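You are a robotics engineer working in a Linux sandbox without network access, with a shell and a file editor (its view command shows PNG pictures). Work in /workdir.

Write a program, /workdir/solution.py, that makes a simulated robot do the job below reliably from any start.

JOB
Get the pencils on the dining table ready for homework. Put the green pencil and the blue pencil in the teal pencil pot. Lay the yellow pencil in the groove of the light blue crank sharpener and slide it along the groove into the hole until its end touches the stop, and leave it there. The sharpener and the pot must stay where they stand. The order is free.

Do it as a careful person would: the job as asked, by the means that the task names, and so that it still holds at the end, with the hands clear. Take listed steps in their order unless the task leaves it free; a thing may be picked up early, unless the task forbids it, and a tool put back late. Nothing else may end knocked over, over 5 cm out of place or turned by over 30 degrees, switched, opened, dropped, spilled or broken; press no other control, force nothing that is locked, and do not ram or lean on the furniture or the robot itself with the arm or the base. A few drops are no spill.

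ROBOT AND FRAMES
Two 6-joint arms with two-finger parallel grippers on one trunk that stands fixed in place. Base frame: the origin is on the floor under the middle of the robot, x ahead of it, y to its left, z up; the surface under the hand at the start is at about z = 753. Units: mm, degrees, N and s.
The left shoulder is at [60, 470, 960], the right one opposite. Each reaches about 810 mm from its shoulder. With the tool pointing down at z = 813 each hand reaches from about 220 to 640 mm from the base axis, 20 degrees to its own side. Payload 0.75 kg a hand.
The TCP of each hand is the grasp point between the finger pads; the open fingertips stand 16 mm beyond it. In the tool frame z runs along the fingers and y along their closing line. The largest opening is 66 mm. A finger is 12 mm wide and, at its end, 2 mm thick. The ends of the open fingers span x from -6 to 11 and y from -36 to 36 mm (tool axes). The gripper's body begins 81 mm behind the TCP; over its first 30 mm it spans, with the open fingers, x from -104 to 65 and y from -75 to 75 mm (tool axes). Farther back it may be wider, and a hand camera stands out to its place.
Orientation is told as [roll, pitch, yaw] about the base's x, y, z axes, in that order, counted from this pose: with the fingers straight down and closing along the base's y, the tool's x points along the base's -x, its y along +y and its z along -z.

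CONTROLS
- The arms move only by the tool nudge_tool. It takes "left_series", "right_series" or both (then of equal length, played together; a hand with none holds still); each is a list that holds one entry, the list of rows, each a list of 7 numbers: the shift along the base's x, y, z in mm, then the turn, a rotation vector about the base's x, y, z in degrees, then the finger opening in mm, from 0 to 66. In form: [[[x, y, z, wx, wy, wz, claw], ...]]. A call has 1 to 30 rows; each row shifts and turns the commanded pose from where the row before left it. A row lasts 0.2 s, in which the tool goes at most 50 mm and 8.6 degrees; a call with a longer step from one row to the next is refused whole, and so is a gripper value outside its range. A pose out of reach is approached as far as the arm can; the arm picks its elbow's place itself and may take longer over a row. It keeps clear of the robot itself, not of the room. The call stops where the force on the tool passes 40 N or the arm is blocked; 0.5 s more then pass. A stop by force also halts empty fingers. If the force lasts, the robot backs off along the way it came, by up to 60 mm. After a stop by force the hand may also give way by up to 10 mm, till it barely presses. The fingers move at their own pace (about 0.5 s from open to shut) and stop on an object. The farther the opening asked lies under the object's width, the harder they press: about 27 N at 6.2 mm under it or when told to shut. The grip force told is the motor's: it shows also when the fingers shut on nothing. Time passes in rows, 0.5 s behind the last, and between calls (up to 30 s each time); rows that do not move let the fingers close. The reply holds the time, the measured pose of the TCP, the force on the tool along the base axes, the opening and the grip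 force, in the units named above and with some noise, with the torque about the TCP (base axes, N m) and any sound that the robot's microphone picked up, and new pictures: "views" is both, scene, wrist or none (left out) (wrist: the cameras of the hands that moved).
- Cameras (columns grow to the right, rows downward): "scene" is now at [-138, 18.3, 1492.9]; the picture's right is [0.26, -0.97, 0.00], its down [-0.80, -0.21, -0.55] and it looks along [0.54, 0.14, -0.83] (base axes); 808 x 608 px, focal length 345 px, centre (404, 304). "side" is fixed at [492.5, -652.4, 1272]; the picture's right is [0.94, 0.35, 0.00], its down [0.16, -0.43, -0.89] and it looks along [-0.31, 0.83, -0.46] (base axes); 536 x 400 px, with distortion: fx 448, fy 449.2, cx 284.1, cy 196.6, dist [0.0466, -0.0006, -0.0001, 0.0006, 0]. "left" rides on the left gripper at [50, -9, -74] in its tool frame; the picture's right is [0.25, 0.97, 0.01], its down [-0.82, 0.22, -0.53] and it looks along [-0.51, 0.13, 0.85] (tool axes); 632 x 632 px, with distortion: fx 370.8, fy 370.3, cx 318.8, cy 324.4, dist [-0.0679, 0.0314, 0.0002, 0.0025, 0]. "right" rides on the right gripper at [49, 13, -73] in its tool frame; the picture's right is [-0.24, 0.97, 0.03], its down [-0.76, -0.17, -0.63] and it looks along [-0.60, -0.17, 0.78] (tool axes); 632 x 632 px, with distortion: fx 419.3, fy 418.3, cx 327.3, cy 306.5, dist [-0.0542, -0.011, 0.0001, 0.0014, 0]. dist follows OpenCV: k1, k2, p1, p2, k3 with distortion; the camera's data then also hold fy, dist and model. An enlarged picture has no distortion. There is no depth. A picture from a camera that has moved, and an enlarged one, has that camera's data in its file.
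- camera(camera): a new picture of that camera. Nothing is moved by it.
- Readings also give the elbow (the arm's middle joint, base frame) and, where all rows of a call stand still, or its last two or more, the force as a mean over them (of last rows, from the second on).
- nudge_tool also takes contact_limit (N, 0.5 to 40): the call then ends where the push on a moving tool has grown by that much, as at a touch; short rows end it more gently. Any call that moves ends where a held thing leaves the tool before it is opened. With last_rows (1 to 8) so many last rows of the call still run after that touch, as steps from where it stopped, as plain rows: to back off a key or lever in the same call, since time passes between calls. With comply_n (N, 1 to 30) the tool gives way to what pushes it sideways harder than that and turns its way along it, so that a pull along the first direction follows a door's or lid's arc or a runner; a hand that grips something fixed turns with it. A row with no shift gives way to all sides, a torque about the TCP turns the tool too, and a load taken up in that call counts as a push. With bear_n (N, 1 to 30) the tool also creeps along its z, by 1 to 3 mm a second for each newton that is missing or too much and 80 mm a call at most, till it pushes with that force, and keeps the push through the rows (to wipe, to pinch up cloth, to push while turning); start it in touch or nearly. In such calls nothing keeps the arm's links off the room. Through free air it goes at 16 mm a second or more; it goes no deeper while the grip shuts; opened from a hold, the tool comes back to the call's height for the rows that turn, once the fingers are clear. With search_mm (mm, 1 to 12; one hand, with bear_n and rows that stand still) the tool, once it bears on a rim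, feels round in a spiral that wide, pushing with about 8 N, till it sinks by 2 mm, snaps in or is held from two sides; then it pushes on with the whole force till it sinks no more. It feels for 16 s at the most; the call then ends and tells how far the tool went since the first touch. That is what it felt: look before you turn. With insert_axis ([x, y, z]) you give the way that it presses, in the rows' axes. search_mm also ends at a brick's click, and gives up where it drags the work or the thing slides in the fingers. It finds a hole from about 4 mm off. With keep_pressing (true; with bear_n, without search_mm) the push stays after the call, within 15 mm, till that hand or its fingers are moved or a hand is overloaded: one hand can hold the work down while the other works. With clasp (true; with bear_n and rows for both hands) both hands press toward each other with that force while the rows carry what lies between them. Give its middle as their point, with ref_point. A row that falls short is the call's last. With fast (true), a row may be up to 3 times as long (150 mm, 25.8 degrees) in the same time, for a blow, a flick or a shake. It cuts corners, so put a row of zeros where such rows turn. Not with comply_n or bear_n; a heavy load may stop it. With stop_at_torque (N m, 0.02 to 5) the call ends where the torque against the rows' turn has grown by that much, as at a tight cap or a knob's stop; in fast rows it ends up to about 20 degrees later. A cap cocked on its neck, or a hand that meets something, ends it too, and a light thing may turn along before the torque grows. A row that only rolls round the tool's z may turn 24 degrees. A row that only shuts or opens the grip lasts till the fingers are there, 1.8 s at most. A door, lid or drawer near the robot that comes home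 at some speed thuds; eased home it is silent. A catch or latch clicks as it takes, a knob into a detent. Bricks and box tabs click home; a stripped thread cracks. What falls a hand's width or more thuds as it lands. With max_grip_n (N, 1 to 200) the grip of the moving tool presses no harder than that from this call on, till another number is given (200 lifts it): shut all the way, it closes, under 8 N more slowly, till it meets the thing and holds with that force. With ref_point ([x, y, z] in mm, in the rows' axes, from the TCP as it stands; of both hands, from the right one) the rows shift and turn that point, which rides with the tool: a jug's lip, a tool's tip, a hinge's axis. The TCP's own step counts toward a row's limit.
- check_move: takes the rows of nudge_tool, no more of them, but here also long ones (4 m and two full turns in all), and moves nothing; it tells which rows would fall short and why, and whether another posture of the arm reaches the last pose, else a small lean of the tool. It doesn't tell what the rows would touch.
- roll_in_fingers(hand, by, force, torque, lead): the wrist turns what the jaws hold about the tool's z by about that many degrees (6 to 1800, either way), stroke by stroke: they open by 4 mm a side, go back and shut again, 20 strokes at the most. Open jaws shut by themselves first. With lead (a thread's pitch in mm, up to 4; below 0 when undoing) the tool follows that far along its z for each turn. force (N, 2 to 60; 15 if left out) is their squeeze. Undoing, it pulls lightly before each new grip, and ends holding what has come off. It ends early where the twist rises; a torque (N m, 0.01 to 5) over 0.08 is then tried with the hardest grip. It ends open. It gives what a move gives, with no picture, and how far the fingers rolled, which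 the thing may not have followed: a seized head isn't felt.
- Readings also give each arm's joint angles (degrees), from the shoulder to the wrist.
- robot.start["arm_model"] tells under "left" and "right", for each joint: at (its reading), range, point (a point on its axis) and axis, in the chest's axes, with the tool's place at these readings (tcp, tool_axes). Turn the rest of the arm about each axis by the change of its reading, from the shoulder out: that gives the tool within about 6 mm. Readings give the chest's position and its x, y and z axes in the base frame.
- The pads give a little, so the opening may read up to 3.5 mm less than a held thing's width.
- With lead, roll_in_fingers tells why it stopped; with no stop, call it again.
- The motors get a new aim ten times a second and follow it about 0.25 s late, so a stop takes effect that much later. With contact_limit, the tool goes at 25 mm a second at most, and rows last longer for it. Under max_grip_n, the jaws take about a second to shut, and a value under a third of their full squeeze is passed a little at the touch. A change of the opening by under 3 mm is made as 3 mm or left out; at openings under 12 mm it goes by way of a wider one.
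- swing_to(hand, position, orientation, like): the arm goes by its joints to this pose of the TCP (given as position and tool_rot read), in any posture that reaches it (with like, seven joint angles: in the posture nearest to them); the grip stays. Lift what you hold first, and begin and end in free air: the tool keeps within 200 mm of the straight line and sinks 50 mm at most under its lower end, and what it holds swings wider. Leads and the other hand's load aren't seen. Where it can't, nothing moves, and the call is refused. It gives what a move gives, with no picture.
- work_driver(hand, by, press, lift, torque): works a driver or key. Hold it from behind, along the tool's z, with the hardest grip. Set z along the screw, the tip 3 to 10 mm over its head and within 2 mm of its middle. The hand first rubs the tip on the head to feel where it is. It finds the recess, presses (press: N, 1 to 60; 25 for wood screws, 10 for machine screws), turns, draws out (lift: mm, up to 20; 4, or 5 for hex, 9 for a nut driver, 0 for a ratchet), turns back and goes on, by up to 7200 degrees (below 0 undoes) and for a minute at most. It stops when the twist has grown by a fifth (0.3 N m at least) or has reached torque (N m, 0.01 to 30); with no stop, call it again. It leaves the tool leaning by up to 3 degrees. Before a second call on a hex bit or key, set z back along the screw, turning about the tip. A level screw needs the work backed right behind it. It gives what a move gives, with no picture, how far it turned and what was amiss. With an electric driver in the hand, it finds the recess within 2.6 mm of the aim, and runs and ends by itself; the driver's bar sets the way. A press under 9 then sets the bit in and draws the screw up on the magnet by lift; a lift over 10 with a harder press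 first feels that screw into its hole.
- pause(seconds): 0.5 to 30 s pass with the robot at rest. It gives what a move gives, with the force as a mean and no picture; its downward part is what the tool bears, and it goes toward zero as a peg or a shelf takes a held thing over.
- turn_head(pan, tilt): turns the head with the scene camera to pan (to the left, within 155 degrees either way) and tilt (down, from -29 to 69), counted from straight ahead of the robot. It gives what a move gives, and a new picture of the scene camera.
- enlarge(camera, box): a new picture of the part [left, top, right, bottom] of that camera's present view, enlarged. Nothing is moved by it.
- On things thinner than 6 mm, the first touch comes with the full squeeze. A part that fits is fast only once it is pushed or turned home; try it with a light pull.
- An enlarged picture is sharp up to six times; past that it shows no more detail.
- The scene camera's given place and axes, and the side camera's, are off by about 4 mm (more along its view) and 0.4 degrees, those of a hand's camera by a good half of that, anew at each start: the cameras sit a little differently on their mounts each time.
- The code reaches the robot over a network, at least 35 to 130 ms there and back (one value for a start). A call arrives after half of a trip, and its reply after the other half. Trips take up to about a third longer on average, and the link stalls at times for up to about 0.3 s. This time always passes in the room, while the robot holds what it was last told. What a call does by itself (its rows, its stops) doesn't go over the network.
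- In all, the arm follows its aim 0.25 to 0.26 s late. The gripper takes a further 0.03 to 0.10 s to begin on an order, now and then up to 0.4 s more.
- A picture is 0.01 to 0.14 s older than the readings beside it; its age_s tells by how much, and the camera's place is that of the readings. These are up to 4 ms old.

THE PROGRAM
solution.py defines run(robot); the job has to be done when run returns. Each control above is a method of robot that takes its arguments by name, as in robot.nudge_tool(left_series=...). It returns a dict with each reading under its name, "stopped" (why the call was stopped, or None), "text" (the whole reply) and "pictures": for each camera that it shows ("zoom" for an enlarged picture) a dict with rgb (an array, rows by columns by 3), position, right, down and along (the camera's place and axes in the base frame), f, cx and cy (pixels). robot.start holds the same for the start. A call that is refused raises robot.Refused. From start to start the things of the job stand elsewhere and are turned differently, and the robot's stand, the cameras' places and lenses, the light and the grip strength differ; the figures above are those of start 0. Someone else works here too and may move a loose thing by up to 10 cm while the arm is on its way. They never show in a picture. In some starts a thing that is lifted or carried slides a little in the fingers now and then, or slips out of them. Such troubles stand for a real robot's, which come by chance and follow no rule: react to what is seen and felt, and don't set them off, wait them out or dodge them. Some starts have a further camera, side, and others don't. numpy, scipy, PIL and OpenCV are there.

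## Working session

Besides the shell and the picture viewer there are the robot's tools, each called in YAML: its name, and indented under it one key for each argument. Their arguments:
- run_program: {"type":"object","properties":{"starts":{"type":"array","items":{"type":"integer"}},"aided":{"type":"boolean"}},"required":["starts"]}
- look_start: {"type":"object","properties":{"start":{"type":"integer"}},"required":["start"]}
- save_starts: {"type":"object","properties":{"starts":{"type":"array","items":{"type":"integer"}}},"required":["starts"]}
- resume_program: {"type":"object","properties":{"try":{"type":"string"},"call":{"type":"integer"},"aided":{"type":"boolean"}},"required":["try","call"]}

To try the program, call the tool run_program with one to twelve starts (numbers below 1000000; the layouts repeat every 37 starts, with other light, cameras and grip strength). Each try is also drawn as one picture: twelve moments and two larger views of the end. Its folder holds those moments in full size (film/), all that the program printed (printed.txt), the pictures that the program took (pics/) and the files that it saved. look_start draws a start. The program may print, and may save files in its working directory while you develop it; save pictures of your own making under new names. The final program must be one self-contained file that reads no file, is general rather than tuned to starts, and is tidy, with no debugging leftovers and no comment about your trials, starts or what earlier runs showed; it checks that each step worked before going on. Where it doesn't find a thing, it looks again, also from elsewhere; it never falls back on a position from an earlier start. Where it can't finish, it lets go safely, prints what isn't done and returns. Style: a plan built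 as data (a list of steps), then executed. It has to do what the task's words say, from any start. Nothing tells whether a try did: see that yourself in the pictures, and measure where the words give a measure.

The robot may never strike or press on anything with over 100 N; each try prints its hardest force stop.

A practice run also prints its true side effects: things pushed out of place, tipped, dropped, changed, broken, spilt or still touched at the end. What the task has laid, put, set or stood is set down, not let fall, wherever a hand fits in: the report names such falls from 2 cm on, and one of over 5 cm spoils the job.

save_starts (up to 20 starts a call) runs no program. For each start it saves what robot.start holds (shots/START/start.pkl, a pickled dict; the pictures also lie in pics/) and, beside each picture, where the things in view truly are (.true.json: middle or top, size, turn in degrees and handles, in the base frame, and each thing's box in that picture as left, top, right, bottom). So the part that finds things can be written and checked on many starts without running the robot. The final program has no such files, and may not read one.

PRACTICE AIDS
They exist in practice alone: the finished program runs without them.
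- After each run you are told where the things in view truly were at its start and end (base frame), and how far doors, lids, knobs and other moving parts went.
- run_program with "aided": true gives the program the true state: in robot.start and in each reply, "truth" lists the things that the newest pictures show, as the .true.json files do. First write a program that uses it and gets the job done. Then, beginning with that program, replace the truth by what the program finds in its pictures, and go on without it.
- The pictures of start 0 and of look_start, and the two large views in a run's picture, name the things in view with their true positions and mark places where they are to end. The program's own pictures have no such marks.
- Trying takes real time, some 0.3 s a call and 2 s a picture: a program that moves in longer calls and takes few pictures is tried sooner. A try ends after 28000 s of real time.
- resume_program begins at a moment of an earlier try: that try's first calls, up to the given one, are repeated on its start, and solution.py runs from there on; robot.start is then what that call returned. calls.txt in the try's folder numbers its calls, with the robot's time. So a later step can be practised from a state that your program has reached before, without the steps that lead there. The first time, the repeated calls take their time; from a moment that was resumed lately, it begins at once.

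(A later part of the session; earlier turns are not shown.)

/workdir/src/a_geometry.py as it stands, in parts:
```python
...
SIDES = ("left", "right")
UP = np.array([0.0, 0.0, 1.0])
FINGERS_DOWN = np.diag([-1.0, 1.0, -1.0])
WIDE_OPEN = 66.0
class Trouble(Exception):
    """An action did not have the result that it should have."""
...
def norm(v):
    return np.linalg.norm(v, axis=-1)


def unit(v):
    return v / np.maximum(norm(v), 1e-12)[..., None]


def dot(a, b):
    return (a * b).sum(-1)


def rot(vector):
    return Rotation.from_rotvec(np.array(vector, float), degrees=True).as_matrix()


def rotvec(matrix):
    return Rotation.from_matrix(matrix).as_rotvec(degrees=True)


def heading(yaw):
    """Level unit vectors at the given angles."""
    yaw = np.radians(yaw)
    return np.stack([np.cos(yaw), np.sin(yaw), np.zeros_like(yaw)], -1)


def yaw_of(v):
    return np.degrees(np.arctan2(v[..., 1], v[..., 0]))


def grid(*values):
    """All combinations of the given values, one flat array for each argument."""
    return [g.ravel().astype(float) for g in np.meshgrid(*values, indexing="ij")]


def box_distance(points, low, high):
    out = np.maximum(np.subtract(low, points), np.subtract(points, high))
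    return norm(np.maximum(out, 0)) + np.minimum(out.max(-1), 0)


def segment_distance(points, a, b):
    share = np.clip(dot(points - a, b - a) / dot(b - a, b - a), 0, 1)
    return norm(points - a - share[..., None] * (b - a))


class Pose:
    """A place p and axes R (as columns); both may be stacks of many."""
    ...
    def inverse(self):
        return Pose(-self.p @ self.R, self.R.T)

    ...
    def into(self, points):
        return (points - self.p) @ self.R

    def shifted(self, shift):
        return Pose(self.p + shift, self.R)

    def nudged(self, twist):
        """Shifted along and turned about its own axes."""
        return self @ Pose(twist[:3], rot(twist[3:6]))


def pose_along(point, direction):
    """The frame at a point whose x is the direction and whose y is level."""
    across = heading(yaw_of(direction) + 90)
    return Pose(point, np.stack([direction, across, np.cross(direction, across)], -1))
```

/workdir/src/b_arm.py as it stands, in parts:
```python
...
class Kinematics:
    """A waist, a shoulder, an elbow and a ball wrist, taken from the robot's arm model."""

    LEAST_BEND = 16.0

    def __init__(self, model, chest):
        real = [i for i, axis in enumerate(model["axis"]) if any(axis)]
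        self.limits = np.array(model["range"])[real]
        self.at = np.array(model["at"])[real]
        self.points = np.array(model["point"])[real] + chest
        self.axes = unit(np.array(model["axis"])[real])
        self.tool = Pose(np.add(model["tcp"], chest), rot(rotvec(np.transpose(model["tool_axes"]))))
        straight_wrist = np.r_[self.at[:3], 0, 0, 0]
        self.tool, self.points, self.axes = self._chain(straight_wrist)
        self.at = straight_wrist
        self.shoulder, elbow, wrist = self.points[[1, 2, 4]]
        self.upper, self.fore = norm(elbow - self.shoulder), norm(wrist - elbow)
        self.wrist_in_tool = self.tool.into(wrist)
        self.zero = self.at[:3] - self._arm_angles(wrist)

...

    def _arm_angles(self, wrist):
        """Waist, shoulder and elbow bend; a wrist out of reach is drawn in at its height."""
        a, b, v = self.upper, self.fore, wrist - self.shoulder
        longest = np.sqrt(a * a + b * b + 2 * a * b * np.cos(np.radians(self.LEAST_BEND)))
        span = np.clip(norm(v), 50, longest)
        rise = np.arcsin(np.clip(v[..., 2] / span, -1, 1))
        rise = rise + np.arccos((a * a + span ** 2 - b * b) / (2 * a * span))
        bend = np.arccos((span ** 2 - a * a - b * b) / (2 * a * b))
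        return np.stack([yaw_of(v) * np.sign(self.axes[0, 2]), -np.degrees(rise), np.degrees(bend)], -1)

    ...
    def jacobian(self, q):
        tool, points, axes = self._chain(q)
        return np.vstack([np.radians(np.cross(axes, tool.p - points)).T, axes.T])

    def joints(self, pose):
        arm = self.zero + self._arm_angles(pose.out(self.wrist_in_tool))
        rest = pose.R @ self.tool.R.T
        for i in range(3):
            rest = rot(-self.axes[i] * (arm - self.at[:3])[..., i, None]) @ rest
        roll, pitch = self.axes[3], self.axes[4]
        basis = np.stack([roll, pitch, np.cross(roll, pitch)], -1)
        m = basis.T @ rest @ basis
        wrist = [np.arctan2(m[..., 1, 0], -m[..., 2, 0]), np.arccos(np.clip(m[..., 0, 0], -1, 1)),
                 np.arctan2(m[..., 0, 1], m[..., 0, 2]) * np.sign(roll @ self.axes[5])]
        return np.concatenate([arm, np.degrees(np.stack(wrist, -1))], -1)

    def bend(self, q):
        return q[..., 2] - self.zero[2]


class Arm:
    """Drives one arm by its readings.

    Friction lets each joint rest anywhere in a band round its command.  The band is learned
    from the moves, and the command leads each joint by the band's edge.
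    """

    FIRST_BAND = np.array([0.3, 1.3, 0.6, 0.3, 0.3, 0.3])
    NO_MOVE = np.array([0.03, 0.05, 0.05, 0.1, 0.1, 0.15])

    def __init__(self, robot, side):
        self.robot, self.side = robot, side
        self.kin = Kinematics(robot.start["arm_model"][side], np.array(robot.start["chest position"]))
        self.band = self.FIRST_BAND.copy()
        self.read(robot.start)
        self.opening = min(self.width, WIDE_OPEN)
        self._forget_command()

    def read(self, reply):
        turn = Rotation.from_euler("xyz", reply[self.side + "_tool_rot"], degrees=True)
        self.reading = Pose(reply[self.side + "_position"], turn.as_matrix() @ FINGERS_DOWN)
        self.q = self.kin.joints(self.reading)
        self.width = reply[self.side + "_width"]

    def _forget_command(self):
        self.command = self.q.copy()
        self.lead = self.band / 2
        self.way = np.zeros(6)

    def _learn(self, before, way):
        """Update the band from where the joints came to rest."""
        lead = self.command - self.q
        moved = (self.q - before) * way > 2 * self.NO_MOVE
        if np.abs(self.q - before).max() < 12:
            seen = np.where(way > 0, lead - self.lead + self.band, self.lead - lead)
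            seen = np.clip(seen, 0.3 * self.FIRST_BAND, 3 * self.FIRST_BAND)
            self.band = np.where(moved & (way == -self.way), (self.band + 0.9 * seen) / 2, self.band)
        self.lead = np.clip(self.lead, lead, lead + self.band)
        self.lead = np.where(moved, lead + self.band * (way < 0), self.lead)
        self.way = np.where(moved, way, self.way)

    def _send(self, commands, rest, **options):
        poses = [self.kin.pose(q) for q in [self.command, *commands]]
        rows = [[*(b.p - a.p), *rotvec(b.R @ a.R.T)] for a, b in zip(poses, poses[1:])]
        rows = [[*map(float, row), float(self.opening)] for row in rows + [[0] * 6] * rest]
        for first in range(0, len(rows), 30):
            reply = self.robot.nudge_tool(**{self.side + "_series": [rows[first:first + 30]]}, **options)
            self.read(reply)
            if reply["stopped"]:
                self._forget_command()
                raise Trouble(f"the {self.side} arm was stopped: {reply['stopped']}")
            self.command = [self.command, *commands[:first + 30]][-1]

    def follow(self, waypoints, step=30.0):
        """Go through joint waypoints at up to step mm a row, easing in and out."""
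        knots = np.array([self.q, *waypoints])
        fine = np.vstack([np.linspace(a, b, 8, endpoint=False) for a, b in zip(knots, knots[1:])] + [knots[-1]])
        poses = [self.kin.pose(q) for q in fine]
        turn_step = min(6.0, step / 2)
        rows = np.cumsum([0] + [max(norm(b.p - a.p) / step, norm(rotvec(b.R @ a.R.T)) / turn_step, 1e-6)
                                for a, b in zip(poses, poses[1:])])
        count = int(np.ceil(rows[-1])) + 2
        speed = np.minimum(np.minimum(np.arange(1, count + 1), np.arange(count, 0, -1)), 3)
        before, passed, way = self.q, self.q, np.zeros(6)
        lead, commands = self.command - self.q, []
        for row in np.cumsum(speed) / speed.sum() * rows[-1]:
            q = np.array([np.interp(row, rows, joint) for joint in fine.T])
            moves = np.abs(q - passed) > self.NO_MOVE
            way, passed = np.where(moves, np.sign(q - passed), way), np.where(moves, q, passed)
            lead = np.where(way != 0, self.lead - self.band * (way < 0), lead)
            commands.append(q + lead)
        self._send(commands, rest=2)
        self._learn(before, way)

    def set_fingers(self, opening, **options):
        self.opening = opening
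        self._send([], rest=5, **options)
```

```bash
cd /workdir; python3 - <<'E'
s=open('src/b_arm.py').read()
s=s[:s.index('class Arm:')]
s=s.replace("    LEAST_BEND = 16.0\n\n","")
s=s.replace("def _arm_angles(self, wrist):","def _arm_angles(self, wrist, least_bend):").replace("self.LEAST_BEND","least_bend").replace("self._arm_angles(wrist)","self._arm_angles(wrist, 1.0)")
s=s.replace("def joints(self, pose):","def joints(self, pose, least_bend=24.0):").replace("pose.out(self.wrist_in_tool))","pose.out(self.wrist_in_tool), least_bend)")
s=s.replace('''    def bend(self, q):
        return q[..., 2] - self.zero[2]
''','''    def strain(self, q):
        """Cost of a working posture: endless near a joint limit, full stretch or a straight wrist."""
        spare = np.minimum(q - self.limits[:, 0], self.limits[:, 1] - q).min(-1)
        margins = np.stack([(spare - 7) / 12, (q[..., 2] - self.zero[2] - 33) / 22,
                            (q[..., 4] - 20) / 20, (115 - np.abs(q[..., 3])) / 40])
        return np.where(margins.min(0) < 0, np.inf, 3 * (np.maximum(1 - margins, 0) ** 2).sum(0))
''')
s+='''class Arm:
    """Drives one arm by its readings.

    Friction lets each joint rest anywhere in a band round its command, so in longer moves the
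    command leads each joint by the band's edge.  Short corrections are plain shifts.
    """

    BAND = np.array([0.2, 2.1, 0.9, 0.35, 0.5, 0.25])
    NO_MOVE = np.array([0.1, 0.3, 0.3, 0.3, 0.3, 0.3])

    def __init__(self, robot, side):
        self.robot, self.side = robot, side
        self.kin = Kinematics(robot.start["arm_model"][side], np.array(robot.start["chest position"]))
        self._read(robot.start)
        self.opening = min(self.width, WIDE_OPEN)
        self.command, self.band_middle = self.q, np.zeros(6)

    def _read(self, reply):
        turn = Rotation.from_euler("xyz", reply[self.side + "_tool_rot"], degrees=True)
        self.reading = Pose(reply[self.side + "_position"], turn.as_matrix() @ FINGERS_DOWN)
        self.q = self.kin.joints(self.reading, 1.0)
        self.width = reply[self.side + "_width"]

    def _send(self, poses, rest, **options):
        """Take the commanded pose through the poses, one a row, and then hold it for some rows."""
        poses = [self.kin.pose(self.command), *poses]
        poses += poses[-1:] * rest
        for first in range(0, len(poses) - 1, 30):
            part = poses[first:first + 31]
            rows = [np.r_[b.p - a.p, rotvec(b.R @ a.R.T), self.opening].round(4).tolist()
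                    for a, b in zip(part, part[1:])]
            reply = self.robot.nudge_tool(**{self.side + "_series": [rows]}, **options)
            self._read(reply)
            if reply["stopped"]:
                self.command, self.band_middle = self.q, np.zeros(6)
                raise Trouble(f"the {self.side} arm was stopped: {reply['stopped']}")
            self.command = self.kin.joints(part[-1], 1.0)
        lead = self.command - self.q
        self.band_middle = np.clip(self.band_middle, lead - self.BAND / 2, lead + self.BAND / 2)
        return reply

    def follow(self, waypoints, step=30.0):
        """Go through joint waypoints at up to step mm a row, easing in and out."""
        knots = np.array([self.q, *waypoints])
        fine = np.vstack([np.linspace(a, b, 8, endpoint=False) for a, b in zip(knots, knots[1:])] + [knots[-1]])
        poses = [self.kin.pose(q) for q in fine]
        turn_step = min(6.0, step / 2)
        rows = np.cumsum([0] + [max(norm(b.p - a.p) / step, norm(rotvec(b.R @ a.R.T)) / turn_step, 1e-6)
                                for a, b in zip(poses, poses[1:])])
        count = int(np.ceil(rows[-1])) + 2
        speed = np.minimum(np.minimum(np.arange(1, count + 1), np.arange(count, 0, -1)), 3)
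        before, passed, way = self.q, self.q, np.zeros(6)
        lead, commands = self.command - self.q, []
        for row in np.cumsum(speed) / speed.sum() * rows[-1]:
            q, soon = np.array([np.interp([row, row + 1], rows, joint) for joint in fine.T]).T
            moves = np.abs(soon - passed) > self.NO_MOVE
            way, passed = np.where(moves, np.sign(soon - passed), way), np.where(moves, soon, passed)
            lead = np.where(way != 0, self.band_middle + way * self.BAND / 2, lead)
            commands.append(self.kin.pose(q + lead))
        self._send(commands, rest=1)
        at_edge = (self.q - before) * way > self.NO_MOVE
        self.band_middle = np.where(at_edge, self.command - self.q - way * self.BAND / 2, self.band_middle)

    def shift(self, by, step=3.0):
        count = int(norm(by) / step) + 1
        start = self.kin.pose(self.command)
        self._send([start.shifted(by * (i + 1) / count) for i in range(count)], rest=1)

    def set_fingers(self, opening):
        self.opening = opening
        self._send([], rest=5)

    def picture(self):
        return Picture(self._send([], rest=1, views="wrist")["pictures"][self.side])
'''
open('src/b_arm.py','w').write(s)
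E
cat > src/c_shapes.py <<'E'
# ---------------------------------------------------------------------------- colours and shapes

def brightness(rgb):
    return np.maximum(np.maximum(rgb[..., 0], rgb[..., 1]), rgb[..., 2])


def coolness(rgb):
    """Above zero for the pot and the sharpener, below for the wooden table."""
    return (np.minimum(rgb[..., 1], rgb[..., 2]) - rgb[..., 0]) / (brightness(rgb) + 20)


def is_robot(rgb):
    return (brightness(rgb) < 125) & (np.ptp(rgb, axis=-1) < 0.22 * brightness(rgb) + 8)


def greenness(rgb):
    return (rgb[..., 1] - np.maximum(rgb[..., 0], rgb[..., 2])) / (brightness(rgb) + 15)


def blueness(rgb):
    return (rgb[..., 2] - np.maximum(rgb[..., 0], rgb[..., 1])) / (brightness(rgb) + 15)


def yellowness(rgb):
    red, green, blue = rgb[..., 0], rgb[..., 1], rgb[..., 2]
    return (2 * np.minimum(red, green) - np.maximum(red, green) - blue) / (brightness(rgb) + 15)


# Points on a shape's visible edges: the edge's direction, its outer side, and whether more of
# the same shape lies behind it.
Outline = namedtuple("Outline", "points along outward inner")


class Solid:
    """A blue-green thing that stands on the table."""

    @staticmethod
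    def edge_strength(inside, outside, slope, inner):
        ours = (coolness(inside) > -0.03) & ~is_robot(inside)
        on_table = ours & (coolness(outside) < -0.1) & ~is_robot(outside)
        on_itself = ours & (coolness(outside) > -0.03) & ~is_robot(outside)
        change = unit(outside - inside)
        return np.where(inner[:, None], on_itself * np.abs(slope.mean(-1)), on_table * dot(slope, change))


class Sharpener(Solid):
    """Origin under the middle of the base plate, x along the groove toward the hole."""

    MOUTH, FACE, STOP = -82.5, 12.8, 32.5
    FLOOR, RAIL, HALF_GROOVE = 50.0, 59.2, 7.15
    BOXES = [((MOUTH, -40, 2.5), (82.5, 40, 7.35), 1.55),          # low corner, high corner, rounding
             ((MOUTH, HALF_GROOVE, FLOOR), (FACE, 11.85, RAIL), 0),
             ((MOUTH, -11.85, FLOOR), (FACE, -HALF_GROOVE, RAIL), 0),
             ((FACE, -35.85, 7.35), (STOP, 35.85, 100), 0),
             ((STOP, -35.85, 7.35), (82.4, 35.85, 100), 3.2)]
    PEDESTAL = ((MOUTH, -11.85, 7.35), (FACE, 11.85, FLOOR), 0)
    CRANK = ((82, -45, 15), (145, 45, 110), 0)
    MIDDLE = np.array([10.0, 0, 45])
    YAWS = np.arange(0, 360, 10.0)
    FREE = np.array([1, 1, 0, 0, 0, 1])

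    def __init__(self):
        self.parts = [*self.BOXES, self.PEDESTAL]
        self.hulls = [np.array(list(itertools.product(*zip(low, high)))) for low, high, _ in self.parts]
        edges = []
        for index, (low, high, rounding) in enumerate(self.BOXES):
            middle, half = np.add(low, high) / 2, np.subtract(high, low) / 2 - rounding
            for axis, first, second in itertools.product(range(3), (-1, 1), (-1, 1)):
                along, a, b = np.roll(np.eye(3), -axis, 0) * [[1], [first], [second]]
                if half[axis] > 6 and (index == 0 or (a + b)[2] >= 0):
                    edges += [(middle + half * (a + b + share * along), along, a, b, rounding)
                              for share in np.linspace(-1, 1, int(half[axis] / 2) + 2)[1:-1]]
        self.edges = [np.array(column) for column in zip(*edges)]

    def _entry(self, eye, points):
        """How far beyond each point the line of sight first meets the sharpener."""
        ray, entry = unit(points - eye) + 1e-12, np.full(len(points), np.inf)
        for low, high, rounding in self.parts:
            inset = 0.3 * rounding + 0.05
            a, b = (np.add(low, inset) - eye) / ray, (np.subtract(high, inset) - eye) / ray
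            near, far = np.minimum(a, b).max(1), np.maximum(a, b).min(1)
            entry = np.where(near < far, np.minimum(entry, near), entry)
        return entry - norm(points - eye)

    def outline(self, eye):
        points, along, a, b, rounding = self.edges
        sight = eye - points
        faces = (dot(sight, a) > rounding).astype(int) + (dot(sight, b) > rounding)
        outward = unit(np.cross(sight, along))
        outward *= np.where(dot(outward, a + b) < 0, -1, 1)[:, None]
        points = points + rounding[:, None] * outward
        keep = ((faces == 1) | ((faces == 2) & (rounding == 0))) & (self._entry(eye, points) > -1)
        keep &= (self._entry(eye, points + 0.7 * outward) > -5) & (self._entry(eye, points - 0.7 * outward) > -7)
        inner = np.isfinite(self._entry(eye, points + 1.5 * outward))
        return Outline(points[keep], along[keep], outward[keep], inner[keep])

    def distance(self, points):
        return np.min([box_distance(points, low, high) for low, high, _ in [*self.parts, self.CRANK]], 0)


class Pot(Solid):
    """A tapered cup; origin under its middle."""

    HEIGHT, RIM, FOOT, WALL, FLOOR = 95.0, 37.0, 29.0, 2.4, 6.0
    MIDDLE = np.array([0, 0, 50.0])
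    YAWS = [0.0]
    FREE = np.array([1, 1, 0, 0, 0, 0])

    def __init__(self):
        self.around = heading(np.arange(0, 360, 5.0))
        self.hulls = [np.vstack([self._wall(self.around, 0), self._wall(self.around, self.HEIGHT)])]

    def radius(self, height):
        return self.FOOT + (self.RIM - self.FOOT) * np.clip(height / self.HEIGHT, 0, 1)

    def _wall(self, direction, height):
        return self.radius(height) * direction + height * UP

    def outline(self, eye):
        apex_to_eye = self.FOOT + (self.RIM - self.FOOT) * eye[2] / self.HEIGHT
        front = self.around @ eye > apex_to_eye
        back, near = self.around[~front], self.around[front]
        pieces = [(self._wall(back, self.HEIGHT), np.cross(UP, back), back, False),
                  (self._wall(near, 0), np.cross(UP, near), near - UP, False),
                  (self._wall(near, self.HEIGHT) - self.WALL * near, np.cross(UP, near), -near, True)]
        if front.any():
            heights = np.linspace(8, self.HEIGHT - 8, 18)[:, None]
            for side in (-1, 1):
                out = heading(yaw_of(eye) + side * np.degrees(np.arccos(apex_to_eye / norm(eye[:2]))))
                up = unit(self._wall(out, self.HEIGHT) - self._wall(out, 0))
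                pieces.append((self._wall(out, heights), up + 0 * heights, out + 0 * heights, False))
        return Outline(*(np.vstack([piece[i] for piece in pieces]) for i in range(3)),
                       np.concatenate([np.full(len(piece[0]), piece[3]) for piece in pieces]))

    def distance(self, points):
        """From the wall, on either side of it."""
        aside = np.abs(norm(points[..., :2]) - self.radius(points[..., 2]) + self.WALL / 2)
        return np.hypot(aside, np.maximum(points[..., 2] - self.HEIGHT, 0)) - self.WALL / 2


class Pencil:
    """Origin in the middle of the flat end, x toward the point."""

    RADIUS = 3.6
    FREE = np.array([1, 1, 0.002, 0, 0.002, 1])

    def __init__(self, paint, painted, length):
        self.paint, self.painted, self.length = paint, painted, length

    def axis(self, count=2):
        return np.linspace([0, 0, 0], [self.length, 0, 0], count)

    def distance(self, points):
        return segment_distance(points, *self.axis()) - self.RADIUS


class Fingers:
    """The hand in its tool frame, at one opening."""

    TIP, FRONT, BACK = 17.5, 8.2, -1.6
    END = np.array([(FRONT + BACK) / 2, 0, TIP])
    EDGES = [((14.84, 16.7, -15), (8.22, 1.69, 18.51), (1, 1, 1), 12),      # from, to, outer side, points
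             ((8.22, 0.39, 18.51), (-1.61, 0.12, 17.85), (0, -1, 0), 6),
             ((-1.61, 0.12, 17.85), (-13.4, 3.36, -15), (0, -1, 0), 12)]
    SECTIONS = [(TIP, BACK, FRONT, 1.5), (9, -5, 10, 6), (-2, -9, 12, 11), (-15, -14, 15, 17),
                (-30, -20, 22, 24), (-45, -27, 30, 28), (-62, -27, 27, 28)]  # z, x from, x to, thickness
    BODY = [((-30, -76, -100), (30, 76, -70)), ((-108, -27, -135), (-55, 27, -80)),
            ((38, -28, -88), (68, 28, -62)), ((-35, -40, -230), (35, 40, -110))]

    def __init__(self, opening):
        self.half = np.array([0, opening / 2, 0])

    def outline(self, eye):
        rows = [((point + self.half) * mirror, unit(np.subtract(b, a)) * mirror, np.multiply(out, mirror), False)
                for mirror in ([1, -1, 1], [1, 1, 1]) for a, b, out, count in self.EDGES
                for point in np.linspace(a, b, count + 2)[1:-1]]
        return Outline(*(np.array(column) for column in zip(*rows)))

    @staticmethod
    def edge_strength(inside, outside, slope, inner):
        return (is_robot(inside) & (brightness(outside) > brightness(inside) + 40)) * slope.mean(-1)

    def finger_points(self):
        one = np.array([(x, y, z) for z, back, front, thick in self.SECTIONS
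                        for x in (back, front) for y in (0, thick)]) + self.half
        return np.vstack([one, one * [1, -1, 1]])

    def points(self):
        """Points all over the hand, for keeping it clear of things."""
        body = [np.stack(grid(*(np.linspace(a, b, int((b - a) / 35) + 2) for a, b in zip(low, high))), -1)
                for low, high in self.BODY]
        return np.vstack([self.finger_points(), *body])


POT, SHARPENER = Pot(), Sharpener()
PENCILS = {"green": Pencil(greenness, 115.5, 132.0), "blue": Pencil(blueness, 115.5, 132.0),
           "yellow": Pencil(yellowness, 95.0, 104.0)}
SOLIDS = {"sharpener": SHARPENER, "pot": POT}
SHAPES = {**SOLIDS, **PENCILS}
E
cat > src/d_vision.py <<'E'
# ---------------------------------------------------------------------------- pictures

class Picture:
    """A picture with its lens.  Points and rays are in the camera's own frame."""

    def __init__(self, data):
        axes = np.transpose([data["right"], data["down"], data["along"]])
        self.given = Pose(data["position"], rot(rotvec(axes)))
        self.focal = np.array([data["f"], data.get("fy", data["f"])])
        self.centre = np.array([data["cx"], data["cy"]]) - 0.5
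        self.dist = np.array(data.get("dist", np.zeros(5)), float)
        self.rgb = cv2.GaussianBlur(np.asarray(data["rgb"], np.float32), (0, 0), 0.8)
        self.size = np.array(self.rgb.shape[1::-1])

    def pixel(self, points):
        x, y = np.moveaxis(points[..., :2] / np.maximum(points[..., 2:], 1e-3), -1, 0)
        k1, k2, p1, p2, k3 = self.dist
        r = x * x + y * y
        near = r < 2.5
        r = np.minimum(r, 2.5)
        gain = 1 + r * (k1 + r * (k2 + r * k3))
        return self.centre + self.focal * np.stack([x * gain + near * (2 * p1 * x * y + p2 * (r + 2 * x * x)),
                                                    y * gain + near * (2 * p2 * x * y + p1 * (r + 2 * y * y))], -1)

    def ray(self, pixels):
        flat = (np.asarray(pixels, float) - self.centre) / self.focal
        flat = cv2.undistortPoints(flat.reshape(-1, 1, 2), np.eye(3), self.dist).reshape(flat.shape)
        return np.concatenate([flat, np.ones_like(flat[..., :1])], -1)

    def sample(self, pixels, image=None):
        pixels = np.clip(pixels, -1e4, 1e4).astype(np.float32)
        return cv2.remap(self.rgb if image is None else image, pixels[..., 0], pixels[..., 1], cv2.INTER_LINEAR)

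    def shows(self, pixels, margin=4):
        return ((pixels > margin) & (pixels < self.size - 1 - margin)).all(-1)

    def silhouette(self, shape, seen, shrink=1, pad=0):
        mask = np.zeros(self.size[::-1] // shrink + 2 * pad, np.uint8)
        for hull in shape.hulls:
            points = seen.out(hull)
            if points[:, 2].min() > 5:
                corners = np.clip(self.pixel(points) / shrink + pad, -1e4, 1e4)
                cv2.fillConvexPoly(mask, cv2.convexHull(corners.round().astype(np.int32)), 1)
        return mask


def best_overlap(picture, shape, poses, span, taken=None):
    """Slide each pose's silhouette up to span pixels over the picture; give the best share and pose."""
    shrink, pad = 4, int(span / 4) + 1
    small = cv2.resize(picture.rgb, tuple(picture.size // shrink), interpolation=cv2.INTER_AREA)
    evidence = (np.clip(coolness(small) * 8 - 1, -1, 1) * ~is_robot(small)).astype(np.float32)
    if taken is not None:
        evidence[picture.silhouette(*taken, shrink) > 0] = 0
    best = 0.0, poses[0]
    for seen in poses:
        mask = picture.silhouette(shape, seen, shrink, pad).astype(np.float32)
        if mask.any():
            shifts = (pad - np.stack(np.meshgrid(*[np.arange(2 * pad + 1)] * 2), -1)).reshape(-1, 2) * shrink
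            share = cv2.matchTemplate(mask, evidence, cv2.TM_CCORR).ravel() / mask.sum()
            share -= 0.03 * (norm(shifts) / span) ** 2
            if share.max() > best[0]:
                middle = np.clip(picture.pixel(seen.out(shape.MIDDLE)), 0, picture.size)
                a, b = unit(picture.ray([middle, middle + shifts[share.argmax()]]))
                best = share.max(), Pose(R=rot(np.degrees(np.cross(a, b)))) @ seen
    return best


class EdgeMatch:
    """A shape's edges as found in a picture, and the pose that they give it in the camera."""

    def __init__(self, picture, shape, seen, spans, stiffness):
        self.picture, self.shape, self.seen, self.good = picture, shape, seen, False
        for span in spans:
            open_to_view = self._search(span)
            if len(self.points) < 25:
                return
            fit = least_squares(lambda z: np.r_[self._misses(self.seen.nudged(z)), z * span * stiffness],
                                np.zeros(6), loss="soft_l1" if span > 10 else "cauchy", f_scale=span / 5,
                                max_nfev=12)
            self.seen = self.seen.nudged(fit.x)
        per_mm = picture.focal[0] / norm(self.seen.out(self.points))
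        close = np.abs(self._misses(self.seen)) < 0.8 + 0.2 * per_mm
        self.good = close.sum() >= max(25, 0.5 * open_to_view)
        self.points, self.pixels, self.normals = self.points[close], self.pixels[close], self.normals[close]
        self.noise = (0.25 + 0.15 * per_mm[close]) * np.sqrt(close.sum() / 12)

    def _search(self, span):
        """Look across each visible edge for the picture's edge; give how many were open to view."""
        picture, seen = self.picture, self.seen
        outline = self.shape.outline(seen.inverse().p)
        keep = picture.shows(picture.pixel(seen.out(outline.points)), 8) & ~(outline.inner & (span > 4))
        points, along, outward, inner = (column[keep] for column in outline)
        self.points = points
        if not keep.any():
            return 0
        pixels = picture.pixel(seen.out(points))
        tangent = unit(picture.pixel(seen.out(points + along)) - pixels)
        normal = tangent[:, ::-1] * [1, -1]
        normal *= np.sign(dot(picture.pixel(seen.out(points + outward)) - pixels, normal))[:, None]
        steps = np.arange(-span - 3, span + 3.1, 0.5)
        line = pixels[:, None] + normal[:, None] * steps[:, None]
        colours = sum(picture.sample(line + tangent[:, None] * aside) for aside in (-2, 0, 2)) / 3
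        inside, outside, steps = colours[:, :-12], colours[:, 12:], steps[7:-7]
        strength = self.shape.edge_strength(inside, outside, colours[:, 7:-5] - colours[:, 5:-7], inner)
        before, here, after = strength[:, :-2], strength[:, 1:-1], strength[:, 2:]
        peak = (here >= before) & (here > after) & (here > 1.5) & (np.minimum(before, after) > 0)
        score = peak * np.sqrt(np.abs(here)) * np.exp(-(steps / span) ** 2)
        found = np.flatnonzero(peak.any(1))
        at = found, score.argmax(1)[found]
        offset = steps[at[1]] + 0.25 * (before[at] - after[at]) / (before[at] - 2 * here[at] + after[at])
        self.points, self.normals = points[found], normal[found]
        self.pixels = pixels[found] + self.normals * offset[:, None]
        beyond = outside[:, len(steps) // 2]
        return (peak.any(1) | (~is_robot(beyond) & (inner | (coolness(beyond) < 0)))).sum()

    def _misses(self, seen, scale=1.0):
        return dot(self.picture.pixel(seen.out(self.points * scale)) - self.pixels, self.normals)

    def misfit(self, seen, scale):
        return self._misses(seen, scale) / self.noise

    def standing(self, camera):
        """The shape's pose on the plane z = 0, given the camera's pose over that plane."""
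        pose, middle = camera @ self.seen, self.shape.MIDDLE
        turn = rot(UP * yaw_of(pose.R[:, 0]))
        return Pose(on_level(camera, self.seen.out(middle), middle[2]) - turn @ middle, turn)


def on_level(camera, rays, height):
    rays = rays @ camera.R.T
    return camera.p + rays * ((height - camera.p[2]) / np.minimum(rays[..., 2], -1e-3))[..., None]


def straight_line(x, y, tolerance):
    """Slope and offset of the line that most points lie near, and which points do."""
    picks = np.unique(np.linspace(0, len(x) - 1, 14).astype(int))
    i, j = np.array(list(itertools.combinations(picks, 2))).T
    slopes = (y[j] - y[i]) / (x[j] - x[i])
    misses = np.abs(y - y[i, None] - slopes[:, None] * (x - x[i, None]))
    near = misses[np.minimum(misses, tolerance).sum(1).argmin()] < tolerance
    return np.polyfit(x[near], y[near], 1), near


class Streak:
    """A straight streak of a pencil's paint in a picture.

    sides holds the rays to both its edges at two stations, ends the rays to both its ends.
    For each end, beyond is the colour past it and wood tells how much that looks like a point.
    """

    def __init__(self, picture, shape, blob, hides):
        self.picture, self.shape, self.good = picture, shape, False
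        rays = picture.ray(np.argwhere(blob)[:, ::-1])
        middle, pixel = rays.mean(0), 1 / picture.focal[0]
        along, across = np.linalg.svd(rays - middle, full_matrices=False)[2][:2]
        extent = (rays - middle) @ along / pixel
        half = np.abs((rays - middle) @ across).max() / pixel + 1
        if np.ptp(extent) < 3 * half:
            return

        def ray(s, t):
            return middle + pixel * (np.multiply.outer(s, along) + np.multiply.outer(t, across))

        def colour(s, t):
            return picture.sample(picture.pixel(ray(*np.broadcast_arrays(np.atleast_2d(s), t))))

        s, t = np.arange(extent.min() - 4, extent.max() + 4, 0.5), np.arange(-half - 5, half + 5, 0.2)
        strip = picture.pixel(ray(*np.meshgrid(s, t, indexing="ij")))
        paint, ours = shape.paint(picture.sample(strip)), picture.sample(strip, blob.astype(np.float32))
        around = picture.sample(strip, cv2.dilate(blob.astype(np.float32), np.ones((5, 5)))) > 0.5
        painted = around & (paint > (np.median(paint[ours > 0.5]) + max(np.median(paint[~around]), -0.1)) / 2)
        used = painted.any(1)
        if used.sum() < 30:
            return
        s, painted = s[used], painted[used]
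        lines, clean = [], np.ones(len(s), bool)
        for edge, out in ((t[painted.argmax(1)], -3), (t[::-1][painted[:, ::-1].argmax(1)], 3)):
            free = ~hides(colour(s, edge + out)[0]) & picture.shows(picture.pixel(ray(s, edge + out)), 0)
            if free.sum() < 20:
                return
            line, _ = straight_line(s[free], edge[free], 0.7)
            lines.append(line)
            clean &= free & (np.abs(edge - np.polyval(line, s)) < 0.7)
        centre, width = (lines[0] + lines[1]) / 2, lines[1] - lines[0]
        if clean.sum() / 2 < max(10, 1.5 * np.polyval(width, s.mean())):
            return
        stations = np.percentile(s[clean], [8, 92])
        self.sides = unit(np.array([ray(stations, np.polyval(line, stations)) for line in lines]))
        core = np.abs(t - np.polyval(centre, s)[:, None]) < 0.2 * np.abs(np.polyval(width, s))[:, None] + 0.2
        ends = s[(painted & core).sum(1) * 2 >= core.sum(1)]
        if len(ends) < 20:
            return
        ends = ends[[0, -1]] + [-0.25, 0.25]
        self.ends, self.open, self.wood = unit(ray(ends, np.polyval(centre, ends))), [], []
        for end, way in zip(ends, (-1, 1)):
            wide = abs(np.polyval(width, end))
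            past = end + way * (1.5 + wide * np.array([0.15, 0.3, 0.45]))
            aside = np.polyval(centre, past) + np.array([[-wide - 2], [0], [wide + 2]])
            left, beyond, right = colour(past, aside)
            self.open.append(not hides(beyond).any() and picture.shows(picture.pixel(ray(past, aside[1])), 1).all())
            self.wood.append(beyond[:, 1].mean() / (max(left[:, 1].mean(), right[:, 1].mean()) + 1) - 1.1)
        self.open, self.wood, self.good = np.array(self.open), np.array(self.wood), True

    def lying(self, camera):
        """Both ends, and the thickness, if it lies on the plane z = 0 under the camera."""
        far = norm(on_level(camera, self.sides.mean(0), Pencil.RADIUS) - camera.p)
        return on_level(camera, self.ends, Pencil.RADIUS), np.mean(far * norm(self.sides[0] - self.sides[1]))

    def pointing(self):
        """Above zero if the point is at the second end, below if at the first."""
        return np.diff(np.clip(self.wood, -0.2, 0.5) * self.open)[0]

    def standing(self, camera):
        order = [0, 1] if self.pointing() > 0 else [1, 0]
        (tail, head), weights = self.lying(camera)[0][order], self.open[order] + 1e-3
        direction = unit(head - tail)
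        return pose_along(np.average([tail, head - self.shape.painted * direction], 0, weights), direction)

    def misfit(self, seen, scale):
        direction, pixel = seen.R[:, 0], 1 / self.picture.focal[0]
        aside = dot(unit(np.cross(self.sides, direction)), seen.p)
        rays = np.vstack([unit(self.sides.mean(0)), self.ends])
        slant = rays @ direction
        steep = np.maximum(1 - slant ** 2, 1e-3)
        far = (rays @ seen.p - slant * (direction @ seen.p)) / steep
        place, blur = far * slant - direction @ seen.p, np.abs(far) * pixel
        width = np.abs(aside[0] - aside[1])
        misfit = [*aside.mean(0) / (0.15 + 0.35 * blur[:2]),
                  (width.mean() - 2 * Pencil.RADIUS) / (0.6 + blur[:2].mean()),
                  (width[0] - width[1]) / (0.1 + 0.5 * blur[:2].mean())]
        overhang = 0.9 * Pencil.RADIUS * slant / np.sqrt(steep)
        for i in np.flatnonzero(self.open) + 2:
            is_tail = place[i] < place[5 - i]
            expected = -abs(overhang[i]) if is_tail else self.shape.painted * scale + overhang[i]
            misfit.append((place[i] - expected) * np.sqrt(steep[i]) / (0.3 + 0.7 * blur[i]))
        return np.array(misfit)


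def paint_mask(picture, shape, solids):
    """Where a pencil's paint shows; over the solids it has to stand out from their own colour."""
    paint = shape.paint(picture.rgb)
    least = np.full(paint.shape, 0.2, np.float32)
    cool = coolness(picture.rgb) > 0.1
    for solid in solids:
        if (cool & (solid > 0)).sum() > 50:
            near = cv2.dilate(solid, np.ones((15, 15))) > 0
            least[near] = np.maximum(least[near], np.median(paint[cool & (solid > 0)]) + 0.16)
    return cv2.morphologyEx((paint > least).astype(np.uint8), cv2.MORPH_OPEN, np.ones((3, 3)))


def find_streaks(picture, shape, solids, hides):
    _, labels, stats, _ = cv2.connectedComponentsWithStats(paint_mask(picture, shape, solids))
    areas = stats[1:, cv2.CC_STAT_AREA]
    streaks = [Streak(picture, shape, labels == i + 1, hides) for i in np.argsort(-areas)[:6] if areas[i] > 50]
    return [streak for streak in streaks if streak.good]
E
cat > src/e_world.py <<'E'
# ---------------------------------------------------------------------------- the estimate

WORK_LOW, WORK_HIGH = np.array([190.0, -400.0]), np.array([720.0, 460.0])
ROUGH_TABLE_HEIGHT = 750.0

# What a thing rides on ("table", "sharpener", "pot" or a hand), a pose in that frame near
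# which it is estimated, and how far along the thing's x that pose lies from its origin.
Seat = namedtuple("Seat", "on near pivot")
Sighting = namedtuple("Sighting", "name match")


def in_work_area(points):
    return bool(((points[..., :2] > WORK_LOW) & (points[..., :2] < WORK_HIGH)).all())


class World:
    """A Kalman filter over the table's height, the things' poses and sizes, and the robot's errors."""

    LOCAL_ERROR = np.array([0.5] * 3 + [0.15] * 3)
    ARM_ERROR = [0.7, 0.8, 0.8, 2, 3, 3] + [6] * 3 + [0.4] * 3 + [1.5] * 3      # joints, base, tool
    PLAUSIBLE, IF_MOVED, IF_FALSE = 30.0, 20.0, 40.0

    def __init__(self, arms):
        self.arms, self.seats, self.corner = arms, {}, None
        spreads = {"table": [15], ("mount", "scene"): [4, 4, 6, 0.4, 0.4, 0.4]}
        for side in SIDES:
            spreads.update({("arm", side): self.ARM_ERROR, ("local", side): self.LOCAL_ERROR,
                            ("mount", side): [1.8, 1.8, 2.6, 0.2, 0.2, 0.2]})
        spreads.update({name: [0] * 6 + [0.012] for name in SHAPES})
        ends = np.cumsum([len(spread) for spread in spreads.values()])
        self.slots = {key: np.arange(end - len(spread), end) for (key, spread), end in zip(spreads.items(), ends)}
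        self.x, self.P = np.zeros(ends[-1]), np.diag(np.concatenate(list(spreads.values())) ** 2)
        self.looked_from = {side: arm.reading for side, arm in arms.items()}
        self.jacobians = {}

    # Poses under a state x, the present estimate by default.

    def _part(self, key, x):
        return (self.x if x is None else x)[self.slots[key]]

    def _true_tool(self, side, reading, x=None):
        if self.jacobians.get(side, [None])[0] is not reading:
            kin = self.arms[side].kin
            self.jacobians[side] = reading, kin.jacobian(kin.joints(reading, 1.0))
        error = self._part(("arm", side), x)
        twist = self.jacobians[side][1] @ error[:6] + error[6:12] + self._part(("local", side), x)
        return Pose(reading.p + twist[:3] + reading.R @ error[12:], rot(twist[3:]) @ reading.R)

    def reading_for(self, side, tool):
        """What the arm reads when its tool truly is at this pose."""
        reading = tool
        for _ in range(3):
            true = self._true_tool(side, reading)
            reading = Pose(reading.p + tool.p - true.p, tool.R @ true.R.T @ reading.R)
        return reading

    def seated(self, name, x=None):
        seat = self.seats[name]
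        return seat.near.nudged(self._part(name, x)) @ Pose([-seat.pivot, 0, 0])

    def pose(self, name, x=None):
        if name == "table":
            return Pose(UP * (ROUGH_TABLE_HEIGHT + self._part("table", x)))
        if name in SIDES:
            return self._true_tool(name, self.arms[name].reading, x)
        return self.pose(self.seats[name].on, x) @ self.seated(name, x)

    def scale(self, name, x=None):
        return 1 + self._part(name, x)[6] if name in SHAPES else 1.0

    def camera(self, source, picture, x=None):
        given = picture.given.nudged(self._part(("mount", source), x))
        if source == "scene":
            return given
        return self.pose(source, x) @ self.arms[source].reading.inverse() @ given

    def rides_on(self, name):
        return self.seats[name].on if name in self.seats else None

    def doubt(self, name):
        return np.sqrt(np.diag(self.P)[self.slots[name][:3]].max())

    def over_table(self, points):
        """How far inside the table's near and right edges the points are."""
        return self.corner.into(points)[..., :2].min(-1)

    # Changes.

    def seat(self, name, on, pose, spread, pivot=0.0):
        """Start a thing's estimate anew, from its pose in the frame that it rides on."""
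        slots = self.slots[name][:6]
        self.seats = {**self.seats, name: Seat(on, pose @ Pose([pivot, 0, 0]), pivot)}
        self.x, self.P = self.x.copy(), self.P.copy()
        self.x[slots], self.P[slots], self.P[:, slots] = 0, 0, 0
        self.loosen(name, spread)

    def hand_over(self, name, on, spread, pivot=0.0):
        self.seat(name, on, self.pose(on).inverse() @ self.pose(name), spread, pivot)

    def loosen(self, name, spread):
        slots = self.slots[name][:6]
        self.P[slots, slots] += np.square(spread)

    def forget(self, name):
        self.seats = {key: seat for key, seat in self.seats.items() if key != name}

    def _fade_local_error(self, side):
        """The part of an arm's error that its model misses holds only near where it was seen."""
        now, then = self.arms[side].reading, self.looked_from[side]
        away = np.hypot(norm(now.p - then.p) / 120, norm(rotvec(now.R @ then.R.T)) / 30)
        kept, slots = min(np.exp(-away ** 2 / 2), 0.97), self.slots["local", side]
        self.x[slots] *= kept
        self.P[slots] *= kept
        self.P[:, slots] *= kept
        self.P[slots, slots] += (1 - kept ** 2) * self.LOCAL_ERROR ** 2
        self.looked_from[side] = now

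    def _weigh(self, source, picture, sightings, moved=()):
        """How badly the sightings fit, and the estimate that they would lead to."""
        kept = self.x, self.P, self.seats
        if not sightings:
            return 0.0, kept
        over_table = self.pose("table").inverse() @ self.camera(source, picture)
        for name, match in sightings:
            if name in moved:
                self.seat(name, "table", match.standing(over_table), 30 * SHAPES[name].FREE)

        def misfit(x):
            eye = self.camera(source, picture, x).inverse()
            return np.concatenate([match.misfit(eye @ self.pose(name, x), self.scale(name, x))
                                   for name, match in sightings])

        frames = {"table", source} | {s.name for s in sightings} | {self.rides_on(s.name) for s in sightings}
        slots = [i for key, slots in self.slots.items() if key in frames or key[1] in frames
                 for i in slots if self.P[i, i] > 0]
        x = self.x
        for _ in range(5):
            now = misfit(x)
            slope = np.zeros((len(now), len(x)))
            slope[:, slots] = np.transpose([(misfit(x + step) - now) / 1e-4 for step in 1e-4 * np.eye(len(x))[slots]])
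            surprise = slope @ (x - self.x) - now
            P = np.linalg.solve(np.eye(len(x)) + self.P @ slope.T @ slope, self.P)
            change = P @ slope.T @ surprise
            x, last = self.x + change, x
            if np.abs(x - last).max() < 0.3:
                break
        result = surprise @ (surprise - slope @ change), (x, (P + P.T) / 2, self.seats)
        self.x, self.P, self.seats = kept
        return result

    def _absorb(self, source, picture, sightings, moved):
        """Take in the sightings; where they clash, a thing was moved or a sighting is false."""
        cost, estimate = self._weigh(source, picture, sightings, moved)
        while cost > self.PLAUSIBLE:
            options = [(self.IF_FALSE, [s for s in sightings if s is not one], moved) for one in sightings]
            options += [(self.IF_MOVED + 10 * (name in SOLIDS), sightings, moved | {name})
                        for name, _ in sightings if name not in moved and self.rides_on(name) == "table"]
            results = [self._weigh(source, picture, *option[1:]) for option in options]
            best = int(np.argmin([option[0] + result[0] for option, result in zip(options, results)]))
            if options[best][0] + results[best][0] > cost:
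                break
            (_, sightings, moved), (cost, estimate) = options[best], results[best]
        self.x, self.P, self.seats = estimate
        return dict(sightings)

    # Looking.

    def _apparent(self, name, eye):
        """The pose in the camera at which the shape, at its listed size, looks like the thing."""
        seen = eye @ self.pose(name)
        return Pose(seen.p / self.scale(name), seen.R)

    def _match_solid(self, picture, camera, name, taken, search):
        shape, stiffness = SOLIDS[name], np.array([0.03] * 3 + [0.3] * 3)
        if name in self.seats:
            _, seen = best_overlap(picture, shape, [self._apparent(name, camera.inverse())], 60, taken)
            match = EdgeMatch(picture, shape, seen, (14, 7, 4, 3), stiffness)
            if match.good or not search:
                return match if match.good else None
        camera = self.pose("table").inverse() @ camera
        cool = cv2.morphologyEx((coolness(picture.rgb) > 0.15).astype(np.uint8), cv2.MORPH_OPEN, np.ones((15, 15)))
        if taken is not None:
            cool[cv2.dilate(picture.silhouette(*taken), np.ones((9, 9))) > 0] = 0
        _, _, stats, middles = cv2.connectedComponentsWithStats(cool)
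        for i in np.argsort(-stats[1:, cv2.CC_STAT_AREA])[:6] + 1:
            place = on_level(camera, picture.ray(middles[i]), shape.MIDDLE[2])
            if in_work_area(place):
                poses = [camera.inverse() @ Pose(place, rot(UP * yaw)) @ Pose(-shape.MIDDLE) for yaw in shape.YAWS]
                share, seen = best_overlap(picture, shape, poses, 60, taken)
                match = EdgeMatch(picture, shape, seen, (20, 12, 7, 4, 3), stiffness)
                if share > 0.5 and match.good:
                    return match
        return None

    def _match_lying(self, picture, camera, name, solids):
        """The longest streak that would be as thick as a pencil if it lay on the table."""
        shape, camera, best = PENCILS[name], self.pose("table").inverse() @ camera, (22.0, None)
        for streak in find_streaks(picture, shape, solids, lambda rgb: is_robot(rgb) | (coolness(rgb) > 0.15)):
            ends, thickness = streak.lying(camera)
            length = norm(ends[1] - ends[0])
            if 4.5 < thickness < 11 and best[0] < length < 1.25 * shape.painted and in_work_area(ends):
                best = length, streak
        return best[1]

    def _match_seated(self, picture, camera, name, solids):
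        """The streak nearest to where a pencil in the hand or in the groove should show."""
        seen, in_hand = camera.inverse() @ self.pose(name), self.rides_on(name) in SIDES
        streaks = find_streaks(picture, PENCILS[name], solids, lambda rgb: is_robot(rgb) & in_hand)
        rays = unit(seen.out(PENCILS[name].axis(30)))
        near = [streak for streak in streaks
                if norm(rays[:, None] - streak.sides[0]).min(0).max() * norm(seen.p) < 35]
        return near[0] if near else None

    def silhouettes(self, picture, camera):
        return [picture.silhouette(shape, self._apparent(name, camera.inverse()))
                for name, shape in SOLIDS.items() if name in self.seats]

    def see(self, source, picture, search=False):
        """Update the estimate from a picture; give the matches of the things that it shows."""
        sightings, taken, solids = [], None, []
        if source in SIDES:
            self._fade_local_error(source)
        camera = self.camera(source, picture)
        if source in SIDES and self.arms[source].width > 45:
            match = EdgeMatch(picture, Fingers(self.arms[source].width), camera.inverse() @ self.pose(source),
                              (35, 15, 6, 3), np.array([0.03] * 3 + [3] * 3))
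            if match.good:
                sightings.append(Sighting(source, match))
        for name, shape in SOLIDS.items():
            if name in self.seats or search:
                match = self._match_solid(picture, camera, name, taken, search)
                if match:
                    sightings.append(Sighting(name, match))
                if match or name in self.seats:
                    taken = shape, match.seen if match else self._apparent(name, camera.inverse())
                    solids.append(picture.silhouette(*taken))
        moved = {name for name in SHAPES if name not in self.seats}
        for name in PENCILS:
            on, streak = self.rides_on(name), None
            if on == "table" or (on is None and search):
                streak = self._match_lying(picture, camera, name, solids)
            elif on not in (None, "pot"):
                streak = self._match_seated(picture, camera, name, solids)
            if streak:
                sightings.append(Sighting(name, streak))
                if on == "table" and streak.open.all():
                    direction = self.pose(name).R[:, 0] @ camera.R
                    if streak.pointing() * np.sign((streak.ends[1] - streak.ends[0]) @ direction) < -0.25:
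                        moved.add(name)
        return self._absorb(source, picture, sightings, moved)

    def find_table_corner(self, picture):
        """The frame at the table's near right corner, with x away from the robot."""
        x, y = np.arange(200, 620, 2.0), np.arange(-420, 300, 2.0)
        plane = self.pose("table").out(np.stack(grid(x, y, [0]), -1))
        top = picture.sample(picture.pixel(self.camera("scene", picture).into(plane)).reshape(len(x), len(y), 2))
        usual = np.median(top[coolness(top) < -0.2], 0)
        wood = (norm(unit(top) - unit(usual)) < 0.14) & (top.sum(-1) > 0.6 * usual.sum())
        wood = cv2.morphologyEx(wood.astype(np.uint8), cv2.MORPH_OPEN, np.ones((7, 7))) > 0
        columns = (y > -100) & wood.any(0)
        if columns.sum() < 50:
            raise Trouble("the table's near edge is not in view")
        (slope, offset), _ = straight_line(y[columns], x[wood.argmax(0)][columns], 4.0)
        edge = Pose([offset, 0, 0], rot(-UP * np.degrees(np.arctan(slope))))
        side = edge.into(np.stack([x, y[wood.argmax(1)], 0 * x], -1))[wood.any(1)]
        side = side[(side[:, 0] > 15) & (side[:, 0] < 150)]
        if len(side) < 10:
            raise Trouble("the table's right edge is not in view")
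        self.corner = edge @ Pose([0, np.median(side[:, 1]), 0])

    def find_in_pot(self, name, views):
        """Seat a pencil in the pot if some way of leaning in it explains the pictures."""
        shape, pot = PENCILS[name], self.pose("pot")
        lean, foot_turn, foot_out = grid(np.arange(0, 360, 3), np.arange(100, 261, 10), [0.3, 0.65, 1])
        feet = heading(lean + foot_turn) * (foot_out * (POT.FOOT - POT.WALL - 3))[:, None] + UP * (POT.FLOOR + 2)
        ways = unit(heading(lean) * (POT.RIM - POT.WALL - 4) + UP * POT.HEIGHT - feet)
        points = feet[:, None] + ways[:, None] * np.arange(4, shape.length, 3.0)[:, None]
        hits, misses = np.zeros(len(feet)), np.zeros(len(feet))
        for camera, picture in views:
            seen = camera.inverse() @ pot
            mask = paint_mask(picture, shape, self.silhouettes(picture, camera)).astype(np.float32)
            mask = cv2.GaussianBlur(mask, (0, 0), 1.5 * picture.focal[0] / norm(seen.p))
            paint, eye = picture.sample(picture.pixel(seen.out(points)), mask), pot.into(camera.p)
            at_rim = points + (eye - points) * (POT.HEIGHT - points[..., 2:]) / (eye[2] - points[..., 2:])
            shown = (points[..., 2] > POT.HEIGHT) | (norm(at_rim[..., :2]) < POT.RIM - POT.WALL)
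            lit = shown & (points[..., 2] > POT.HEIGHT - 35) & (norm(points - feet[:, None]) < shape.painted - 3)
            hits += (paint * shown).sum(1)
            misses += ((paint < 0.3) & lit).sum(1)
        best = np.argmax(hits - 0.5 * misses)
        if hits[best] < 3 * len(views) or misses[best] > hits[best]:
            return False
        self.seat(name, "pot", pose_along(feet[best], ways[best]), np.zeros(6))
        return True
E
```

```text
(no output)
```

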